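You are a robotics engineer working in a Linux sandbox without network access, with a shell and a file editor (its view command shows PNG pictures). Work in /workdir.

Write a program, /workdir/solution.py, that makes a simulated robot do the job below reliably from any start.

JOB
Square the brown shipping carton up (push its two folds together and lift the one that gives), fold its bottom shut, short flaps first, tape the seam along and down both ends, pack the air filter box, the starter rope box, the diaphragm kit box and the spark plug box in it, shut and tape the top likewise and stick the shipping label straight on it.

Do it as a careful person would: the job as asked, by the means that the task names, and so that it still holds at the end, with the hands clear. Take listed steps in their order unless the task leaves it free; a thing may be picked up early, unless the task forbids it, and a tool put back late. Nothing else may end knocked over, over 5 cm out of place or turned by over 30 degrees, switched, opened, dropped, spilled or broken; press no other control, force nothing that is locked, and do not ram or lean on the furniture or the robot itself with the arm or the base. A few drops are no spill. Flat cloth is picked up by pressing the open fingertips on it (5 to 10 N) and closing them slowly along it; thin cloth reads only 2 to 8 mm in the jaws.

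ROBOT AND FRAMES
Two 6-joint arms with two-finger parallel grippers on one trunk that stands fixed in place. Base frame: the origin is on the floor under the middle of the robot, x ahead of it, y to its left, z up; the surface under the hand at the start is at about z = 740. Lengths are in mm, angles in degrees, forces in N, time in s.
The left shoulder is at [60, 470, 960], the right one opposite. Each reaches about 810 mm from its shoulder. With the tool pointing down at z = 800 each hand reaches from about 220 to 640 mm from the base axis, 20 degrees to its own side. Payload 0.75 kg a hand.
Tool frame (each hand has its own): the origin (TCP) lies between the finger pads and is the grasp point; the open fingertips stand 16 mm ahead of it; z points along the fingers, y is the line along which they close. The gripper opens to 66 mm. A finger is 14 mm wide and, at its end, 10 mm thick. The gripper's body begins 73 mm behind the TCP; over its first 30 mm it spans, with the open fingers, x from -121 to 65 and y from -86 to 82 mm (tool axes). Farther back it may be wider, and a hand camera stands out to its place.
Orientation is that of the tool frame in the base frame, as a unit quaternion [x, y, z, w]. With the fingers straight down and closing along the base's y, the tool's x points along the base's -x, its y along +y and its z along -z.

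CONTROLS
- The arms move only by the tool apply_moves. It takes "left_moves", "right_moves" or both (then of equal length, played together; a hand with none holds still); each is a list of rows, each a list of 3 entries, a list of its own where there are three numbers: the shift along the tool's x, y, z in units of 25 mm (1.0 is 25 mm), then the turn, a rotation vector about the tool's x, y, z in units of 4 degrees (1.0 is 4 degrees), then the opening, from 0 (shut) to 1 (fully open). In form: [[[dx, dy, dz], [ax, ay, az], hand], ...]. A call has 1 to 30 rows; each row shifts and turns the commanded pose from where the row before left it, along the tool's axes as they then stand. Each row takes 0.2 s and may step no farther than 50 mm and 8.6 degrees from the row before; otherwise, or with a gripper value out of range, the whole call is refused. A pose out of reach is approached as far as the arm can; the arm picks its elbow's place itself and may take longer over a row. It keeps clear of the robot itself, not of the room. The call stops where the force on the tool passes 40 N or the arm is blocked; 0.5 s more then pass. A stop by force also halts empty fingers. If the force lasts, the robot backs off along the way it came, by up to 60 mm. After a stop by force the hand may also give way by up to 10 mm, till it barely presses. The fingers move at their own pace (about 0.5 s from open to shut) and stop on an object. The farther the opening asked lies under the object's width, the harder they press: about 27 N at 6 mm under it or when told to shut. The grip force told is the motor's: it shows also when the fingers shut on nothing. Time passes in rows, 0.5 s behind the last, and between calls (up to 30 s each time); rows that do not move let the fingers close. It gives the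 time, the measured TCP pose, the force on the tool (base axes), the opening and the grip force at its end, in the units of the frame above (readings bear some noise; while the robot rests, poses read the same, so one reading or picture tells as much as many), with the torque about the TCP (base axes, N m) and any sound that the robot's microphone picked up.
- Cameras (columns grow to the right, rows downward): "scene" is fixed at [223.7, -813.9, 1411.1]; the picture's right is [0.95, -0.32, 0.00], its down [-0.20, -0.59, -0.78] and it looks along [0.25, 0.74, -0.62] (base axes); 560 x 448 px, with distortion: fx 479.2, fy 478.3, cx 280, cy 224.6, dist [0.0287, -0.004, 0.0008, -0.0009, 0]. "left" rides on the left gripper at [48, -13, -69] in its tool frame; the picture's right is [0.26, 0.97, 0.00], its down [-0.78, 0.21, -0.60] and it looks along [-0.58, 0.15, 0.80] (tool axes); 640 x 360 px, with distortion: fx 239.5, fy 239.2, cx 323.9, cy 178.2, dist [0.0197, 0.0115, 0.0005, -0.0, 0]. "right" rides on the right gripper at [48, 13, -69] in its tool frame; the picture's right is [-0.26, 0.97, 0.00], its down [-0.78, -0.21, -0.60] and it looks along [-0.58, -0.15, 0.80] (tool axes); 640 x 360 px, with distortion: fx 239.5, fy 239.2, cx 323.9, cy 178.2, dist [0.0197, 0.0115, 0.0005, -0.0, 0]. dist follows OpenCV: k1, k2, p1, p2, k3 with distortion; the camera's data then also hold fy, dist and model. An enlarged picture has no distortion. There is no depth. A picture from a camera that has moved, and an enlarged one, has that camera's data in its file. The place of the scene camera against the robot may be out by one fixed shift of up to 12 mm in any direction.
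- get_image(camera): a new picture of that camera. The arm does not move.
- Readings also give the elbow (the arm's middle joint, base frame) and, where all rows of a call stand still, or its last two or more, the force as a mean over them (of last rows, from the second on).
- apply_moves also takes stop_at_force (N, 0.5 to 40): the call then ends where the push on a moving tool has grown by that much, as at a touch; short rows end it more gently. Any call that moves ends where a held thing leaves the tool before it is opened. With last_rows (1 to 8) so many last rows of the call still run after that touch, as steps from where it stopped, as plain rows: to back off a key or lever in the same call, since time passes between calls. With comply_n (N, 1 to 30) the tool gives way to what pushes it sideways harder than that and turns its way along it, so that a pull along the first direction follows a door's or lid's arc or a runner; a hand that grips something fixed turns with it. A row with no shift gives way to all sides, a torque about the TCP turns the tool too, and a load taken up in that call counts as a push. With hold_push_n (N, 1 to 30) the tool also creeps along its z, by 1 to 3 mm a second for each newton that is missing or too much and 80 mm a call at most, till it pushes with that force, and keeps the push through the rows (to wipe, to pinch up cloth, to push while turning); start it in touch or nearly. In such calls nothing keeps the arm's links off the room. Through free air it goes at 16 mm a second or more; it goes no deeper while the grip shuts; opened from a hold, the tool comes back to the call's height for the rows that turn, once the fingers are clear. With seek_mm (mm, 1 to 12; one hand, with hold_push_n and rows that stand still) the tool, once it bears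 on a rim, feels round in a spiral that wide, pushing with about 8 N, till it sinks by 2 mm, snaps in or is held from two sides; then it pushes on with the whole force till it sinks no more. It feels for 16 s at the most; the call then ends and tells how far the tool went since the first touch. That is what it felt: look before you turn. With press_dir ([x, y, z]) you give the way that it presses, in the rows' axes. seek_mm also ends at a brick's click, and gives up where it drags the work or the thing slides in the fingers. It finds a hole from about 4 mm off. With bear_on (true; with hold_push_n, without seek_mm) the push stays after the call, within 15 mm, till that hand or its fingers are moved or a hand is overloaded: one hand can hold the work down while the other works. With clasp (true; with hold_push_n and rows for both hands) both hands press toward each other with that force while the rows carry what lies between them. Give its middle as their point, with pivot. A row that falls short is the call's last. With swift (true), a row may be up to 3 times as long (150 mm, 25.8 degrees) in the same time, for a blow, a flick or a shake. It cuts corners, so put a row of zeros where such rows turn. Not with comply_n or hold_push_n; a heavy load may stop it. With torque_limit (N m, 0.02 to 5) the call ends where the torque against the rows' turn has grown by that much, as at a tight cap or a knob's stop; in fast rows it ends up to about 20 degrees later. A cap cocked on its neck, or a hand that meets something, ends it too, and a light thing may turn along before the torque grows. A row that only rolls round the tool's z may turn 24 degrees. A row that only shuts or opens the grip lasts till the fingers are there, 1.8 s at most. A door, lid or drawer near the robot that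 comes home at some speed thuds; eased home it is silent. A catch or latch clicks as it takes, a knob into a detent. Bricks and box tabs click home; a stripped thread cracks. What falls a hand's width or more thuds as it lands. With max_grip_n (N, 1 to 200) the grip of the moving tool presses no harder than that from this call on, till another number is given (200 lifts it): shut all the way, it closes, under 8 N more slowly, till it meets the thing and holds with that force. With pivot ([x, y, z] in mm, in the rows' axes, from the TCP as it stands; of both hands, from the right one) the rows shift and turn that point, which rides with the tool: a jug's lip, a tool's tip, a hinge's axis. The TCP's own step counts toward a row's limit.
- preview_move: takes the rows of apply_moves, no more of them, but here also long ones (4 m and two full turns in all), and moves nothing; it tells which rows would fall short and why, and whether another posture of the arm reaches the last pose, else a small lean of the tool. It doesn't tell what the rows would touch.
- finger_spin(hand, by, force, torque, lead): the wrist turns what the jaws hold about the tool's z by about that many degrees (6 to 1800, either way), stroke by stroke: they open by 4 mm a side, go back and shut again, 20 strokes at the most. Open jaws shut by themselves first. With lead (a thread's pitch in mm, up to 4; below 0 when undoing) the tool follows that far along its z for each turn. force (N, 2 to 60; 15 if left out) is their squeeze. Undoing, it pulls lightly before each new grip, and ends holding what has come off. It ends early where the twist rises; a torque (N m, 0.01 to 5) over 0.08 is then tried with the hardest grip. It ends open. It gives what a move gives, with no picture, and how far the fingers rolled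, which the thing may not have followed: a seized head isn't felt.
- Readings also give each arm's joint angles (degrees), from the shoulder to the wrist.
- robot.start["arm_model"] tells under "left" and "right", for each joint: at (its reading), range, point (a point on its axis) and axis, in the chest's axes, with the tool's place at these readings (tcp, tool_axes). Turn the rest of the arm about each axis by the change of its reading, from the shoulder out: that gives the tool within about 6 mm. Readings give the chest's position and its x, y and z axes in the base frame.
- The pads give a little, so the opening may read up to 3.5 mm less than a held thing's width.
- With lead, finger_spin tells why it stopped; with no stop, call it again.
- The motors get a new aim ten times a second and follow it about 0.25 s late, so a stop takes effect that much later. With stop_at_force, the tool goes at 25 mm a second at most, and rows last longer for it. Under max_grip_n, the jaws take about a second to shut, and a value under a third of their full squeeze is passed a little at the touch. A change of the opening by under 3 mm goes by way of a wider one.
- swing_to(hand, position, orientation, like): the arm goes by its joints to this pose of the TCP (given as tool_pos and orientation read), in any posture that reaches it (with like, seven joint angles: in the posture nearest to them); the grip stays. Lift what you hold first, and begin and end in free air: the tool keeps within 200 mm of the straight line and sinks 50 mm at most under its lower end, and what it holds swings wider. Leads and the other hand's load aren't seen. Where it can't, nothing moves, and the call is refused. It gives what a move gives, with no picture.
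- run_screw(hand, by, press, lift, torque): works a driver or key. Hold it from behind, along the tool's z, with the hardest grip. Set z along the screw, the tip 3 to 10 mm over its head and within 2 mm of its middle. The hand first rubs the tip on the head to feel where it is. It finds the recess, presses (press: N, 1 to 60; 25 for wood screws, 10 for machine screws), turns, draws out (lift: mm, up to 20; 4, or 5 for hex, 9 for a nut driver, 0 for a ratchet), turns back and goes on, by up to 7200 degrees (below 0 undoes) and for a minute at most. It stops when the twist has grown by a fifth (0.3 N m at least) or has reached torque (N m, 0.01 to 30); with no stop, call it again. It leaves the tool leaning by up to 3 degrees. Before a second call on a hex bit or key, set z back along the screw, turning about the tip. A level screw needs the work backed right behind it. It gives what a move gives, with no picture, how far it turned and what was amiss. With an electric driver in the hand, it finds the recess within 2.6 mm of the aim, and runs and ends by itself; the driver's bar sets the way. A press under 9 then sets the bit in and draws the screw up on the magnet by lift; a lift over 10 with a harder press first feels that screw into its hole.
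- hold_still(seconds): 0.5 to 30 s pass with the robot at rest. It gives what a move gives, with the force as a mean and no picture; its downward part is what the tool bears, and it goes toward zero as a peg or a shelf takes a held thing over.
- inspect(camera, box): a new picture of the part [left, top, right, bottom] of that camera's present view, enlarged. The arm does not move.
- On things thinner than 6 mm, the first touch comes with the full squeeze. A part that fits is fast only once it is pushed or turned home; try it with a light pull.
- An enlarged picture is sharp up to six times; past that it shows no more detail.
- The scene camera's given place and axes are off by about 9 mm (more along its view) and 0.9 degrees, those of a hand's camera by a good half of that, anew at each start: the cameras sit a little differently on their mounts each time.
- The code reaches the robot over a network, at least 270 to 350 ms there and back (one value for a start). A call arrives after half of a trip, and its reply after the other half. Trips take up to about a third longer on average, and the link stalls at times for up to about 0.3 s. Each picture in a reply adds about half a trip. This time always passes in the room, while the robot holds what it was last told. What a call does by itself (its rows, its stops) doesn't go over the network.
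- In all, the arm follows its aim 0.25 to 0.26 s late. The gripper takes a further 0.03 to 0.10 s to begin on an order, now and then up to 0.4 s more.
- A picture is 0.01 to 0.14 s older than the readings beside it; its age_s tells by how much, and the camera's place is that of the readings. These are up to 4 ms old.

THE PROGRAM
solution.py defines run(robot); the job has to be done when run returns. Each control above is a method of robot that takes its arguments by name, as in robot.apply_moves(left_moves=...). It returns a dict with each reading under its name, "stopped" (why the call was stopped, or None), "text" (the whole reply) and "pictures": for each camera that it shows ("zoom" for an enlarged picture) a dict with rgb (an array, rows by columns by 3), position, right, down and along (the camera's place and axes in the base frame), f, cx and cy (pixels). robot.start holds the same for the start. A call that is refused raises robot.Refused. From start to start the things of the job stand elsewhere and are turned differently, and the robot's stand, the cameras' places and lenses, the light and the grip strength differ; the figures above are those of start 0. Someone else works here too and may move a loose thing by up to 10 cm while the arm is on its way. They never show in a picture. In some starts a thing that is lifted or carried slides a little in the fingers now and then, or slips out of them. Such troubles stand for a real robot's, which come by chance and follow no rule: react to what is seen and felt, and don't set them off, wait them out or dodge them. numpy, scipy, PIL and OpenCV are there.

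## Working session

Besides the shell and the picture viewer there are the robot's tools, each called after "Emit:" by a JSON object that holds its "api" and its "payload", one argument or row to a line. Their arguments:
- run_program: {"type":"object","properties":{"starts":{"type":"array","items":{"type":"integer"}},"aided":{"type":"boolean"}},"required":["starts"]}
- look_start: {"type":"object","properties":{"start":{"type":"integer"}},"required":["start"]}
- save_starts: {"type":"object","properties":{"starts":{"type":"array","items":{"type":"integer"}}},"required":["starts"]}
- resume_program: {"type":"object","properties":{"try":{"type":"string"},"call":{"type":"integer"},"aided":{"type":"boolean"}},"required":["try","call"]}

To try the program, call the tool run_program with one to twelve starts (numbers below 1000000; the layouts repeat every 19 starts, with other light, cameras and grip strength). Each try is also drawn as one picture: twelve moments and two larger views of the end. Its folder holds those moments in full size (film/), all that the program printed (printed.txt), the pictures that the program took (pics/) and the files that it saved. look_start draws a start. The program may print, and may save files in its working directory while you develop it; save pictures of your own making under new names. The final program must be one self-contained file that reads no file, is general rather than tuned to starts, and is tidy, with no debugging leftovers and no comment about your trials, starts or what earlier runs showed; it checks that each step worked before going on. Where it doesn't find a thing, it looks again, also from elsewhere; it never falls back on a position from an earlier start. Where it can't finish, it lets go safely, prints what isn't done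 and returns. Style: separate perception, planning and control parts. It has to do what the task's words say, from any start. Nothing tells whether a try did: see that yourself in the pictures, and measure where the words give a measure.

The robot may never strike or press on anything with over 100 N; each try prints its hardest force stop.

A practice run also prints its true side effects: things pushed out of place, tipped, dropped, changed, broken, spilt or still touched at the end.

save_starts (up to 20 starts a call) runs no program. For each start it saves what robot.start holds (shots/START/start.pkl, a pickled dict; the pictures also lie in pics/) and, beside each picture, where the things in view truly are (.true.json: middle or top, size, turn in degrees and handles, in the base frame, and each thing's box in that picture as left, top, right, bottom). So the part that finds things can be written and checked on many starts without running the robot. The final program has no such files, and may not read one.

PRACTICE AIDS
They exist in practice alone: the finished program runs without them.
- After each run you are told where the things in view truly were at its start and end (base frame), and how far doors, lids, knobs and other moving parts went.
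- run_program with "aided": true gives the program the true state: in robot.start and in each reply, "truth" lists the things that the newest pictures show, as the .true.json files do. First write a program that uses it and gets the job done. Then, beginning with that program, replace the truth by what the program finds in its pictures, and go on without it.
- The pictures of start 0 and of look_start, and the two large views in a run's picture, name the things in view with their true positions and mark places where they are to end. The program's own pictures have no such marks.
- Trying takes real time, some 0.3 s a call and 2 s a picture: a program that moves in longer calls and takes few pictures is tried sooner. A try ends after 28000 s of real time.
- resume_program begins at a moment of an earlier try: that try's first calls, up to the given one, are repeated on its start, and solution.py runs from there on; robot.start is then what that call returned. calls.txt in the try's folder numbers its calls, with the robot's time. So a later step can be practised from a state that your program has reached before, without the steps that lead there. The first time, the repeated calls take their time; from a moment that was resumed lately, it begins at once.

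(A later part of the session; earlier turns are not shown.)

```bash
cd /workdir; ls; ls src dev tools; wc -l src/*.py dev/lib.py; cat solution.py | head -30
```

```text
dev
pics
runs
shots
solution.py
src
start0
tools
v
dev:
__pycache__
aid.py
cal.py
coll.py
dbg3.py
dbg4.py
dry.py
dry2.py
dry3.py
dry_all.py
exp_pack.py
flaps.py
full.py
gen_poses.py
h.py
kin.py
lay.py
lib.py
ob.pkl
plot.py
poses.pkl
rob.py
src_bak_1
src_bak_2
src_bak_3
src_bak_4
src_bak_5
src_bak_6
src_bak_7
t.py
t1.py
t10.py
t11.py
t12.py
t13.py
t14.py
t15.py
t16.py
t17.py
t18.py
t19.py
t2.py
t20.py
t21.py
t3.py
t4.py
t5.py
t6.py
t7.py
t8.py
t9.py
t_b.py
t_box.py
t_c.py
t_e.py
t_g.py
t_h.py
t_h2.py
t_h3.py
t_h4.py
t_k.py
t_k2.py
t_lab.py
t_map.py
t_p.py
t_s.py
t_seal.py
t_sq.py
t_t.py
t_tr.py
t_tr2.py
t_tr3.py
t_v.py
t_w.py
t_win.py
tapelog.py
trunk.pkl
vis.py
x_006_start14_left.pkl
x_006_start14_right.pkl
x_006_start15_left.pkl
x_006_start15_right.pkl
x_grip.py

src:
a_geometry.py
b_camera.py
c_things.py
d_control.py
e_plan.py
f_job.py

tools:
build.sh
ed.py
last.sh
lg.py
mont.py
   360 src/a_geometry.py
   305 src/b_camera.py
   356 src/c_things.py
   277 src/d_control.py
   673 src/e_plan.py
   932 src/f_job.py
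  2903 dev/lib.py
  5806 total
import sys; sys.path.insert(0,'/workdir/dev')
from x_grip import *
def run(robot): experiment(robot,{76:[(22,-38,8),(22,-42,8),(22,-35,8),(22,-38,4),(22,-38,12)],57:[(15,-36,8),(15,-40,8),(15,-33,8),(15,-36,4),(30,-42,9)]}[START])
```

```bash
cd /workdir; cat dev/full.py; cat tools/ed.py; cat tools/build.sh
```

```text
"""dev driver: real perception, truth only for the log"""
from h import *
import h,traceback
def thing_err(T,n,P,per=180):
    t=T.get(n)
    return '?' if t is None or P is None else f"{P.pos[0]-t['centre'][0]:.0f},{P.pos[1]-t['centre'][1]:.0f},{wrap(P.yaw-t['yaw'],per):.0f}"
class Dev(Job):
    def say(s,*a):
        rb=s.rig.robot
        with open('notes.txt','a') as f: print(f"[{rb.n} t{s.rig.reply['t']:.0f} c{time.process_time():.0f}]",*a,file=f)
    def truth(s,tag,look=True):
        rb=s.rig.robot
        if not rb.truth: return s.say(tag,s.carton and tell(s.carton),heard(s.rig))
        if look: rb.get_image(camera='scene')
        T=rb.truth; o=[]
        try:
            c=true_carton(s.rig,False)
            if s.carton: o+=['true',tell(c),'err',(s.carton.pose.pos-c.pose.pos).round(),round(wrap(s.carton.pose.yaw-c.pose.yaw),1)]
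            elif s.flat: o+=['flat',c.front.pos[:2].round(),round(c.front.yaw),'c',round(c.corner),'err',(s.flat.pos-c.front.pos)[:2].round(),round(wrap(s.flat.yaw-c.front.yaw),1)]
        except Exception as e: o+=['no carton']
        s.say(tag,*o,heard(s.rig))
    def things(s,tag):
        T=s.rig.robot.truth
        s.say(tag,*[f"{n[:3]}{b[0].pos[:2].round().astype(int)}{b[0].yaw:.0f}({thing_err(T,n,b[0])})" for n,b in s.boxes.items()],'gun',thing_err(T,'red tape gun',s.gun,360),'label',thing_err(T,'shipping label',s.label))
def wrapm(name,kind):
    def f(s,*a,**k):
        try: r=getattr(Job,name)(s,*a,**k)
        except Failure as e:
            s.say('FAIL in',name,e); raise
        tag=name+' '+' '.join(str(np.round(x)) if isinstance(x,(int,float,np.ndarray)) else x[:3] if isinstance(x,str) else '' for x in a[:4])
        if kind=='c': s.truth(tag)
        elif kind=='n': s.truth(tag,False)
        elif kind=='t': s.things(tag)
        elif kind=='r': s.say(tag,r)
        return r
    setattr(Dev,name,f)
for n in 'calibrate_arms slide_flat shut_short_flaps shut_long_flaps spread_long_flaps tape_seam lift_gun put_gun_down peel_label lay_label recover pack'.split(): wrapm(n,'c')
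for n in 'see_carton see_flat carry check_tape check_label'.split(): wrapm(n,'n')
for n in 'survey see_box see_gun fetch_box put_box_down'.split(): wrapm(n,'t')
for n in 'press_folds lift_fold take_box gun_slip'.split(): wrapm(n,'r')
_look=Rig.look
def look(rig,hand):
    v=_look(rig,hand); os.makedirs('views',exist_ok=True); keep(f'views/{rig.robot.n:04d}',v,rig); return v
Rig.look=look
def _sfg(s):
    try: Job.see_fallen_gun(s)
    finally:
        t=s.rig.robot.truth.get('red tape gun'); s.say('fallen gun',s.gun.pos,'handle',s.gun@HANDLE,'hub',s.gun.rot[:,2],'true',t and (t['centre'],t['handles'],t['tilt']),heard(s.rig))
Dev.see_fallen_gun=_sfg
def slim(v):
    v.__dict__.pop('masks',None); return v
def drive(robot,first=None,last=99,cls=Dev,before=None):
    rig,st=begin(robot,'*' if first is None else first); job=cls(rig); k0=0
    if st: vars(job).update(st['job']); k0=st.get('k',0)
    if before: before(job)
    steps=job.steps()
    for k in range(k0,min(last+1,len(steps))):
        job.say('==',k,steps[k][0])
        try: job.persist(steps[k][1])
        except Failure: print('NOT DONE from',k,steps[k][0]); break
        except Exception: print(traceback.format_exc()[-900:]); break
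        state={a:b for a,b in vars(job).items() if a!='rig'}
        if k>0: state.pop('views',None)
        else: state['views']=[slim(v) for v in job.views]
        import io,contextlib
        with contextlib.redirect_stdout(io.StringIO()): checkpoint(rig,f's{k+1}',job=state,k=k+1)
        job.say('CK',f's{k+1}','call',rig.robot.n)
    else: print('steps done to',k)
    return job
def save_state(job,name,k):
    state={a:b for a,b in vars(job).items() if a not in('rig','views')}
    checkpoint(job.rig,name,job=state,k=k)
def true_gun(rig,at):
    """roller (x,y,z) and tilt in the standing carton's axes"""
    g=rig.robot.truth['red tape gun']; c=at.inv()@np.array(g['centre'],float); d=c-at.inv()@np.array(g['handles'][0],float)
    tilt=np.degrees(np.arctan2(d[0],-d[2]))-bearing(-HANDLE); P=Pose(c,gun_at(0,0,tilt).rot); return P@ROLLER,tilt,np.degrees(np.arcsin(d[1]/94))
def watch(job):
    rig=job.rig; mv=rig.move
    def move(**k):
        mv(**k)
        if 'right' in k and job.gun_in_hand and abs(rig.right.pose.rot[2,2])<.6 and (job.carton.standing.inv()@rig.right.touch)[0]<0:
            rig.robot.get_image(camera='scene'); at=job.carton.standing
            try: ta=true_carton(rig,False).standing
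            except Exception: ta=at
            r,t,sk=true_gun(rig,ta); G=at.inv()@rig.right.pose@job.gun_in_hand; b=G@ROLLER
            job.say(f"  roller true{r.round()} t{t:.0f} s{sk:.0f}{'' if 'red tape gun' in rig.robot.fresh else '?'} bel{b.round()} t{np.degrees(np.arctan2(G.rot[0,0],-G.rot[2,0])):.0f} w{rig.right.width}",heard(rig))
    rig.move=move
def unwatch(job): job.rig.__dict__.pop('move',None)
def ends(job,tag):
    at=job.carton.standing; rig=job.rig
    for hand in HANDS:
        p=at@vec(-SIDE[hand]*END,0,15); arm=rig.arms[hand]
        q=next(viewpoints(arm,p,230,bearing(SIDE[hand]*at.rot[:,0]),32,job.space(arms=True)),None)
        if q is None: continue
        try: job.go(hand,q,FULL_OPENING)
        except Failure: continue
        v=rig.look(hand); c=np.clip(v.project(p),(110,62),(530,298))
        z=rig.robot.inspect(camera=hand,box=[int(c[0]-107),int(c[1]-60),int(c[0]+107),int(c[1]+60)])['pictures']['zoom']['rgb']
        cv2.imwrite(f'end_{tag}_{hand}.png',np.asarray(z)[::-1,::-1,::-1]); job.rest(hand)

class Probe(Dev):
    def tape_seam(s):
        s.rig.robot.get_image(camera='scene'); s.rig.look('right'); watch(s)
        try: super().tape_seam()
        finally: unwatch(s)
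        s.rig.robot.get_image(camera='scene'); s.rig.look('right')
    def peel_label(s):
        super().peel_label(); s.rig.look('right')
    def check_tape(s):
        try: super().check_tape()
        finally: ends(s,'top' if s.carton.roll==0 else 'bot')
START=int(os.getcwd().split('start')[-1]) if 'start' in os.getcwd() else -1
A,B,C,D,P,J=['/workdir/src/'+n for n in ('a_geometry.py','b_camera.py','c_things.py','d_control.py','e_plan.py','f_job.py')]
def sub(p,a,b,n=1):
    s=open(p).read(); assert s.count(a)>=1,(p,a); open(p,'w').write(s.replace(a,b) if n==0 else s.replace(a,b,n))
def cut(p,a,b,new=''):
    s=open(p).read(); i=s.index(a); j=s.index(b,i) if b else len(s); open(p,'w').write(s[:i]+new+s[j:]); return s[i:j]
import atexit,os
atexit.register(lambda:os.system('sh /workdir/tools/build.sh'))
#!/bin/bash
cd /workdir; cat src/[a-z]_*.py > dev/lib.py
```

```bash
cd /workdir/dev; (G=0 timeout 500 python3 dry_all.py 99 17 3 > /tmp/dry0.txt 2>&1 &); (G=1 timeout 500 python3 dry_all.py 99 9 0 > /tmp/dry1.txt 2>&1 &); cd ..; sed -n 1,470p src/f_job.py
```

```text
# ======================================================================================
# The job: getting about and looking
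# ======================================================================================

class NoWay(Failure):
    """No route was found, and nothing has moved."""


# Fits to a picture that shows too little raise the last two.
MISHAPS = (Failure, ValueError, cv2.error)


class Bench:
    """What is known of the things on the table, and how the hands get about and look at them."""

    def __init__(self, rig):
        self.rig = rig
        self.table = self.bare = self.flat = self.carton = self.gun = self.label = None
        self.views, self.board, self.boxes, self.tumbled, self.guesses = [], [], {}, set(), []

    def blocks(self, *without):
        """Blocks for all things but the named ones."""
        blocks = {name: [box] for name, box in self.boxes.items()}
        blocks["board"] = self.board if self.table else UNSEEN
        if self.flat:
            blocks["flat"] = [(self.flat @ FLAT_BLOCK[0], FLAT_BLOCK[1])]
        if self.carton:
            blocks["carton"] = list(self.carton.panels().values())
        blocks["gun"] = self.gun_blocks()
        if self.label:
            blocks["feeder"] = [(self.label @ Pose(FEEDER), FEEDER_HALF), (self.label, LABEL_HALF)]
        return [block for name in blocks if name not in without for block in blocks[name]]

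    def gun_blocks(self):
        return [(self.gun @ pose, half) for pose, half in GUN_BLOCKS] if self.gun else []

    def space(self, *without, arms=False):
        return Space(self.blocks(*without), self.rig.arms.values() if arms else ())

    def go(self, hand, goal, opening=None, like=UPRIGHT_WRIST):
        """Takes a hand through free space to a pose or a posture."""
        arm = self.rig.arms[hand]
        posture = arm.solve(goal, like) if isinstance(goal, Pose) else goal
        if posture is None:
            raise Failure(f"the {hand} hand cannot reach {goal.pos.round()}")
        track = route(arm, posture, self.space(arms=True), opening=max(arm.opening, opening or 0))
        if track is None:
            raise NoWay(f"the {hand} hand has no free way to {arm.pose_at(posture).pos.round()}")
        arm.trim = np.zeros(6)
        self.rig.travel(hand, track, opening)

    def rest(self, *hands):
        for hand in hands:
            if np.abs(self.rig.arms[hand].aim - rest_posture(hand)).max() > 5:
                self.go(hand, rest_posture(hand))

    def look_at(self, hand, target, distance, dip=55, turn=0):
        """The hand's picture of the target; None if it holds something, or has no free place to take it from."""
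        arm, azimuth = self.rig.arms[hand], bearing(target - shoulder(hand)) + turn
        if len(arm.load):
            return None
        for posture in itertools.islice(viewpoints(arm, target, distance, azimuth, dip, self.space(arms=True)), 0, 9, 4):
            with contextlib.suppress(NoWay):
                self.go(hand, posture, FULL_OPENING)
                return self.rig.look(hand)
        return None

    def search(self, what, find, targets, hands, distance):
        """Looks at the targets from one place after another, till find makes something of a picture."""
        for (dip, turn, farther), target, hand in itertools.product(VIEWPOINTS, targets, hands):
            view = self.look_at(hand, target, farther * distance, dip, turn)
            found = view and find(view)
            if found:
                return found
        raise Failure(f"{what} was not found")

    def calibrate_arms(self):
        """Finds the flat carton, and from many pictures of it how the arms and cameras truly lie."""
        rig, views = self.rig, []
        self.rest(*HANDS)
        flat = self.search("the flat carton", find_flat, [vec(400, -70, TABLE)], ("right", "left"), 420)
        self.rest("left")
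        for hand in ("right", "left"):
            for posture in calibration_postures(rig.arms[hand], flat @ (FLAT_MIDDLE, 0, 5)):
                self.go(hand, posture)
                views.append(rig.look(hand))
            self.rest(hand)
        calibrations, flat, shares = calibrate(views, flat)
        if any(sum(share > 0.15 for view, share in zip(views, shares) if view.hand == hand) < 5 for hand in HANDS):
            raise Failure("the pictures of the flat carton do not agree")
        for hand in HANDS:
            rig.arms[hand].set_calibration(calibrations[hand])
        for view in views:
            view.pose = calibrations[view.hand].camera(view.told, view.read, view.joints)
        self.flat, self.views = flat, views

    def survey(self):
        """Finds the boxes, the label, the tape gun, the board and the bare table."""
        lefts = [vec(330, 450, TABLE), vec(480, 320, TABLE), vec(600, 80, TABLE)]
        rights = [vec(620, -200, TABLE), self.flat.pos + (70, -400, 0)]
        views = [self.look_at("left", target, 370, 62) for target in lefts]
        self.rest("left")
        views += [self.look_at("right", target, 370, 55) for target in rights]
        self.rest("right")
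        views = [view for view in views if view]

        def nearest(find, place=lambda found: found.pos):
            """What find gives for the picture that was taken nearest to the thing."""
            for pictures in (views, self.views):
                found = [(np.linalg.norm(place(thing) - view.pose.pos), thing) for view in pictures for thing in [find(view)] if thing]
                if found:
                    return min(found, key=lambda pair: pair[0])[1]
            return None

        self.label = nearest(find_label) or self.search("the label", find_label, rights, ("right",), 330)
        self.gun = nearest(find_gun) or self.search("the tape gun", find_gun, rights[::-1], ("right",), 330)
        for name in BOXES:
            find = functools.partial(find_box, name=name, others=self.gun_blocks())
            self.boxes[name] = nearest(find, lambda box: box[0].pos) or self.search(f"the {name}", find, lefts[::-1], ("left",), 300)
        self.table = TableMap(views + self.views)
        self.bare = self.table.usable(self.blocks("board", "gun", "feeder"))
        self.board = self.table.board(self.blocks("board"))

    def see_box(self, name, view=None):
        """Finds a box again near where it was. Given a picture, it looks elsewhere only if that shows it gone."""
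        before, half = self.boxes[name]
        find = functools.partial(find_box, name=name, near=before.pos, tumbled=name in self.tumbled, others=self.gun_blocks())
        found = view and find(view)
        if found or not view or gone_from(view, [before @ corners(half)]):
            pose, half = found or self.search(f"the {name}", find, [before.pos], ("left",), 260)
            self.boxes[name] = on_table(*pose.pos[:2], before.yaw + wrap(pose.yaw - before.yaw, 180), pose.pos[2]), half

    def see_flat(self):
        def find(view):
            rough = refine_flat([view], self.flat) or find_flat(view)
            return rough and refine_flat([view], rough)

        self.flat = self.search("the flat carton", find, [self.flat @ (FLAT_MIDDLE, 0, 0)], ("right", "left"), 380)

    def see_carton(self, hands=HANDS):
        """Finds the carton again, as it is thought to stand or in one of the other guesses, and gives the pictures."""
        views = []
        for dip, turn, farther in VIEWPOINTS[:3]:
            views += filter(None, [self.look_at(hand, self.carton.pose.pos, 370 * farther, dip - 12, turn) for hand in hands])
            found = views and find_carton(views, [self.carton, *self.guesses])
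            if found:
                self.carton, self.guesses = found, []
                return views
        raise Failure("the carton was not found")

    def see_gun(self):
        self.gun = self.search("the tape gun", functools.partial(find_gun, near=self.gun), [self.gun.pos], ("right",), 270)

    def see_fallen_gun(self):
        """Looks about for the gun's red, and then finds its pose from afar and from near, each time in two pictures."""
        def spot(view):
            places = [place for place in red_places(view) if all(off_block(place, *box) > 30 for box in self.boxes.values())]
            return sorted(places, key=lambda place: np.linalg.norm(place - self.gun.pos))

        def find(view):
            views.append(view)
            return len(views) > 1 and find_fallen_gun(views[-2:], target)

        about = [vec(x, y, TABLE) for x, y in ((380, -600), (600, -620), (600, -350), (330, -300))]
        target = self.search("the tape gun", spot, [self.gun @ (HANDLE / 2), *about], ("right",), 400)[0]
        for distance in (380, 300):
            views = []
            self.gun = self.search("the tape gun", find, [target], ("right",), distance)
            target = self.gun @ (HANDLE / 2)

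    def expect_carton(self, *hands):
        """Makes sure, from where the hands are, that the carton has not been moved."""
        if any(gone_from(self.rig.look(hand), self.carton.parts()) for hand in hands):
            raise Failure("the carton is no longer where it was")


# ======================================================================================
# The job: its steps
# ======================================================================================

DRAG_FORCE, SLIDE_FORCE, CLASP_FORCE, FOLD_FORCE, HOLD_FORCE = 8.0, 6.0, 12.0, 5.0, 16.0
WALL_FORCE, SEAM_FORCE, DAB_FORCE = 6.0, 8.0, 6.0
GUN_WIDTH, PRY, LEAST_SLIP = 2 * HANDLE_HALF[1] + 2, 0.6, 14.0


def planned(plan, purpose):
    if plan is None:
        raise Failure(f"there is no way to {purpose}")
    return plan


class Job(Bench):
    """The steps of the job. Each begins by looking, so that it can be tried again after a mishap."""

    def __init__(self, rig):
        super().__init__(rig)
        self.gun_home = self.gun_grip = self.gun_in_hand = self.gun_view = self.box_in_hand = self.label_roll = None
        self.overbend, self.slip_limit = OVERBEND, LEAST_SLIP
        self.piles = {1: FLOOR, -1: FLOOR}

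    def holds(self, hand, width):
        return -4.5 < self.rig.arms[hand].width - width < 3

    # ---- Boxes ----

    def take_box(self, name, choose):
        """Lifts a box with the left hand, by the grip that choose gives for it as it lies. False if it has none."""
        rig, arm = self.rig, self.rig.left
        if self.box_in_hand:
            self.put_box_down()
        for _ in range(4):
            chosen = choose(self.boxes[name])
            if chosen is None:
                return False
            grip, posture = chosen
            self.go("left", posture, FULL_OPENING)
            rig.settle("left")
            self.see_box(name, rig.look("left"))
            pose, half = self.boxes[name]
            if max(np.divide(arm.goal.gap((pose @ grip).advanced(-75)), (15, 12))) < 1:
                break
        else:
            raise Failure(f"the {name} is not where the hand comes for it")
        rig.move(left=[(pose @ grip).advanced(-30)], openings={"left": box_opening(half)})
        rig.settle("left")
        rig.move(left=[pose @ grip], step=10)
        rig.grip("left", 0)
        if not self.holds("left", 2 * half[1]):
            raise Failure(f"the {name} was missed")
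        del self.boxes[name]
        self.box_in_hand, arm.load = (name, half, grip), grip.inv() @ corners(half)
        rig.move(left=[(pose @ grip).shifted(55 * UP)])
        return True

    def let_box_go(self, opening):
        if not self.holds("left", 2 * self.box_in_hand[1][1]):
            raise Failure(f"the {self.box_in_hand[0]} has slipped")
        self.rig.grip("left", opening)
        self.box_in_hand, self.rig.left.load = None, ()

    def put_box_down(self, keep_free=()):
        """Puts the held box on bare table, outside those blocks."""
        rig, (name, half, grip) = self.rig, self.box_in_hand
        areas = [grown(self.bare, -inset) & ~self.table.covered_by([*keep_free, WORK_ZONE], margin)
                 for inset, margin in ((3, 12), (2, -20), (1, -40))] + [grown(self.bare, -1)]
        later = Space([*self.blocks("flat", "carton"), *packing_blocks()])
        pose = next(filter(None, (plan_parking(rig.left, half, grip, self.table, free, self.space(), later) for free in areas)), None)
        if pose is None:
            raise Failure(f"there is no room to put the {name} down")
        self.go("left", (pose @ grip).shifted(55 * UP))
        rig.move(left=[(pose @ grip).shifted(12 * UP)])
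        rig.settle("left")
        rig.move(left=[pose @ grip], step=5)
        self.let_box_go(box_opening(half))
        self.boxes[name] = pose, half
        rig.move(left=[(pose @ grip).shifted(55 * UP)])

    def drag_box(self, hand, start, end, way):
        """Draws a box along with a fingertip on its top."""
        rig, press = self.rig, -DRAG_FORCE * UP
        rig.move(**{hand: [start, (start, press), (start, press + 2 * way), (end, press + 4 * way)]}, step=8, partly=True)
        for pull in (6, 8, 10):
            if (end.pos - rig.arms[hand].pose.pos) @ way < 8:
                break
            rig.move(**{hand: [(end, press + (pull - 1) * way), (end, press + pull * way)]}, partly=True)
        rig.move(**{hand: [(end, press + 2 * way), (end, press), end, end.shifted(40 * UP)]}, step=8, partly=True)

    def shove_box(self, hand, start, end, way):
        """Shoves a box along with the side of the fingers."""
        self.rig.move(**{hand: [start, end, end.shifted(-12 * way), end.shifted(45 * UP - 12 * way)]}, step=7, partly=True)

    def fetch_box(self, name, rather_shove):
        """Gets a box that is too far for a grip nearer to the left arm, if need be with the flat carton giving way."""
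        rig = self.rig
        self.see_box(name)
        pose, half = self.boxes[name]
        means = [("left", dragging, DRAG_REACH + 14, self.drag_box), ("right", dragging, DRAG_REACH, self.drag_box)]
        means.insert(0 if rather_shove else 2, ("right", shoving, SHOVE_REACH, self.shove_box))
        for without, (hand, touching, reach, stroke) in itertools.product(((), ("flat",)), means):
            plan = plan_stroke(rig.arms[hand], touching, reach, (pose, half), self.space(name, *without))
            if plan:
                break
        start, end, shift = planned(plan, f"get at the {name}")
        self.rest(*(other for other in HANDS if other != hand))
        self.go(hand, start.shifted(45 * UP), 0)
        rig.move(**{hand: [start.shifted(10 * UP)]})
        rig.settle(hand)
        self.boxes[name] = pose.shifted(shift / 2), half
        self.tumbled.add(name)
        stroke(hand, start, end, unit(shift))
        self.rest("right")
        self.see_box(name)

    def park_box(self, name, keep_free=()):
        """Puts a box where it is out of the way and the left hand can take it upright."""
        def choose(box):
            return next(box_grips(self.rig.left, box, self.space(name, "flat"), ANY_LEAN), None)

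        for strokes in range(8):
            if self.take_box(name, choose):
                return self.put_box_down(keep_free)
            self.fetch_box(name, rather_shove=strokes >= 2 and off_shoulder("left", self.boxes[name][0].pos) > DRAG_REACH)
        raise Failure(f"the {name} stays out of reach")

    def clear_boxes(self):
        """Moves the boxes that lie in the carton's way, or too far to be packed from there; the nearest first.

        The flat carton is slid toward the robot to make way for one that the right hand has to shove.
        """
        distances = {name: off_shoulder("left", pose.pos) for name, (pose, _) in self.boxes.items()}
        names = sorted(distances, key=distances.get)
        wished = self.flat.shifted(min(NEAREST_FLAT + 8 - self.flat.pos[0], 0) * X) if distances[names[-1]] > DRAG_REACH + 20 else self.flat
        place = plan_raising(self.rig.arms, wished, self.space("flat", *BOXES)) or self.flat
        keep_free = [(place @ BRACING_LANE[0], BRACING_LANE[1])] + [(pose @ FLAT_BLOCK[0], FLAT_BLOCK[1] + 12) for pose in (self.flat, place)]
        zones = Space([(pose, half + (0, 0, 100)) for pose, half in [*keep_free, WORK_ZONE]])
        far = [name for name in names if not any(box_grips(self.rig.left, self.boxes[name], self.space(name)))]
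        for name in names:
            pose, half = self.boxes[name]
            if distances[name] > DRAG_REACH + 20 and place.pos[0] < self.flat.pos[0] - 20 and flat_passes(self.flat, place, self.space("flat")):
                self.see_flat()
                self.slide_flat(place)
                self.see_flat()
            hinders = any(pose.gap(self.boxes[other][0])[0] < 220 for other in far if names.index(other) >= names.index(name))
            if hinders or zones.off(footprint(pose, half)).min() < 2:
                self.park_box(name, keep_free)

    def pack(self, name):
        rig, arm = self.rig, self.rig.left
        if name in self.tumbled and self.is_packed(name):
            self.boxes.pop(name, None)
            return
        self.see_carton(("right",))
        at, end = self.carton.standing, PILE_END[name]

        def over(half):
            drop = at @ packing_pose(half, end, self.piles[end])
            return Pose((*drop.pos[:2], at.pos[2] + 150 + half[2]), drop.rot)

        def choose(box):
            there = arm.solve(over(box[1]), UPRIGHT_WRIST, room=-90)
            return min(box_grips(arm, box, self.space(name)), key=lambda pair: np.abs(pair[1] - there).sum(), default=None)

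        if not self.take_box(name, choose):
            self.park_box(name)
            if not self.take_box(name, choose):
                raise Failure(f"the {name} cannot be taken upright")
        half = self.box_in_hand[1]
        if self.piles[end] + 2 * half[2] > SHORT_HINGE - CARD:
            end = -end
        drop = at @ packing_pose(half, end, self.piles[end])
        self.go("left", over(half))
        self.expect_carton("right")
        rig.move(left=[drop.shifted(45 * UP)])
        rig.settle("left")
        rig.move(left=[drop], step=10)
        self.let_box_go(FULL_OPENING)
        self.piles[end] += 2 * half[2] + 2
        rig.move(left=[over(half).shifted(-15 * UP)])
        if not (box_in_carton(rig.look("left"), name, self.carton) or self.is_packed(name)):
            self.lose_box(name, half)
            raise Failure(f"the {name} is not in the carton")

    def is_packed(self, name):
        view = self.look_at("left", self.carton.pose.pos, 300, 80)
        return bool(view) and box_in_carton(view, name, self.carton)

    def lose_box(self, name, half):
        """Notes that a box has fallen from the left hand, so that it is looked for under it."""
        self.boxes[name] = on_table(*self.rig.left.pose.pos[:2], z=TABLE + half[2]), half
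        self.tumbled.add(name)
        self.box_in_hand, self.rig.left.load = None, ()

    # ---- Squaring up ----

    def slide_flat(self, place):
        """Both open hands press on the flat carton and slide it to that place."""
        rig, press = self.rig, -SLIDE_FORCE * UP
        holds = {hand: plan_sliding(rig.arms[hand], (self.flat, place), self.space("flat")) for hand in HANDS}
        starts, ends = ({hand: flat @ holds[hand] for hand in HANDS} for flat in (self.flat, place))
        for hand in HANDS:
            self.go(hand, starts[hand].shifted(45 * UP), BRACE_OPENING)
        rig.settle(*HANDS)
        pull = 0.4 * SLIDE_FORCE * unit(place.pos - self.flat.pos + 1e-6 * UP)
        rig.move(**{hand: [starts[hand], (starts[hand], press), (starts[hand], press + pull), (ends[hand], press + pull), ends[hand],
                           ends[hand].shifted(45 * UP)] for hand in HANDS}, step=8, turn=2)
        self.flat = place

    def place_flat(self):
        """Gets the flat carton to where there is room to raise it."""
        for tries_left in (2, 1, 0):
            self.see_flat()
            space = self.space("flat")
            if self.flat.pos[0] > NEAREST_FLAT - 10 and raising_room(self.rig.arms, self.flat, space) > (10 if tries_left == 2 else 4):
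                return
            place = plan_raising(self.rig.arms, self.flat, space)
            if place is None or not tries_left:
                raise Failure("there is no room to raise the carton")
            self.slide_flat(place)

    def press_folds(self, front, *stages, step=20.0, lean=26.0):
        """Moves both hands on the lying carton. A stage is its corner angle, the force between the
        folds, the downward force of the left and of the right hand, and how far both stand back."""
        stations = {"left": [], "right": []}
        for corner, squeeze, left_down, right_down, back in stages:
            across = squeeze * front.rot @ unit((HALF_LENGTH + HALF_WIDTH * cosd(corner), 0, HALF_WIDTH * sind(corner)))
            stations["left"].append((front @ bracing(corner, back), across * (1, 1, 0) - left_down * UP))
            stations["right"].append((front @ raising(corner, back, lean), -across - right_down * UP))
        self.rig.left.contact = LOWER_TIP if stages[0][0] <= 55 else UPPER_TIP
        self.rig.move(**stations, step=step)
        return np.linalg.norm(self.rig.left.touch - self.rig.right.touch)

    def reach_folds(self, front, corner, back):
        self.go("left", (front @ bracing(corner, back)).shifted(50 * UP), BRACE_OPENING)
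        self.go("right", (front @ raising(corner, back)).shifted(50 * UP), 0)
        self.rig.settle(*HANDS)

    def lift_fold(self, lean, force):
        """Pushes the two folds together and lifts the right one. True if the carton has begun to open."""
        front = self.flat
        self.reach_folds(front, 0, 6)
        if any(gone_from(self.rig.look(hand), [front @ FLAT_FACE]) for hand in HANDS):
            return False
        self.press_folds(front, (0, 0, 0, 0, 6), (0, 0, 3, 7, 6), (0, 0, 3, 7, 6), lean=lean, step=12)
        span = self.press_folds(front, *((0, part * force, 3, 3, 0) for part in (0.25, 0.5, 0.75, 1, 1)), lean=lean)
        change = self.press_folds(front, (0, force, 3, 0, 0), (12, force, 4, 0, 0), (16, 14, 5, 0, 0), (20, 14, 5, 0, 0), lean=lean, step=7) - span
        if -18 < change < -4.5:
            self.flat, self.carton = None, Carton.lying(front, 20)
            return True
        self.press_folds(front, (20, 4, 2, 0, 0), (6, 0, 0, 0, 12), lean=lean, step=7)
        self.rig.left.contact = TIP * UP
        self.rig.move(**{hand: [arm.goal.shifted(60 * UP)] for hand, arm in self.rig.arms.items()}, partly=True)
        return False

    def bend_past_square(self):
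        """With both hands on the carton, raises it so far past square that it springs back to square."""
        def stage(corner):
            return (corner, np.interp(corner, (20, 32, 44, 56, 100, 135), (12, 8, 5, 4, 5, 7)), np.interp(corner, (20, 32, 44, 56), (5, 4, 2, 0)),
                    np.interp(corner, (105, 120, 135), (0, 4, 8)), 0)

        front, first, last, reached = self.carton.front, self.carton.corner, self.overbend - 10, 0
        for _, part in itertools.groupby(np.linspace(first, last, int(last - first) // 4 + 1)[1:], key=lambda corner: corner <= 55):
            self.press_folds(front, *map(stage, part))
        for _ in range(5):
            before, reached = reached, corner_past_square(self.rig.right.touch[2] - TABLE)
            if reached > self.overbend - 1 or reached < before + 0.5:
                break
            last += np.clip(0.8 * (self.overbend - reached), 2, 4)
            self.press_folds(front, stage(last))
        self.carton = Carton.lying(front, 86)
        self.press_folds(front, *[(corner, 0, 0, stage(corner)[3] / 2, 0) for corner in np.linspace(last, 95, 14)])
        self.rig.move(left=[front @ bracing(95, 15)], right=[front @ raising(95, 45)], step=3)
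        self.rig.left.contact = TIP * UP
        self.see_carton()

    def square_up(self):
        if self.carton:
            self.guesses = [Carton.lying(self.carton.front, corner) for corner in (2, 20, 40, 60, 86)]
            self.see_carton()
            if self.carton.corner < 10:
                self.flat, self.carton = self.carton.front, None
        if self.flat:
            for lean, force in ((26, 16), (32, 18), (22, 20)):
                self.place_flat()
                if self.lift_fold(lean, force):
                    break
            else:
                raise Failure("the carton's fold does not lift")
            self.bend_past_square()
```

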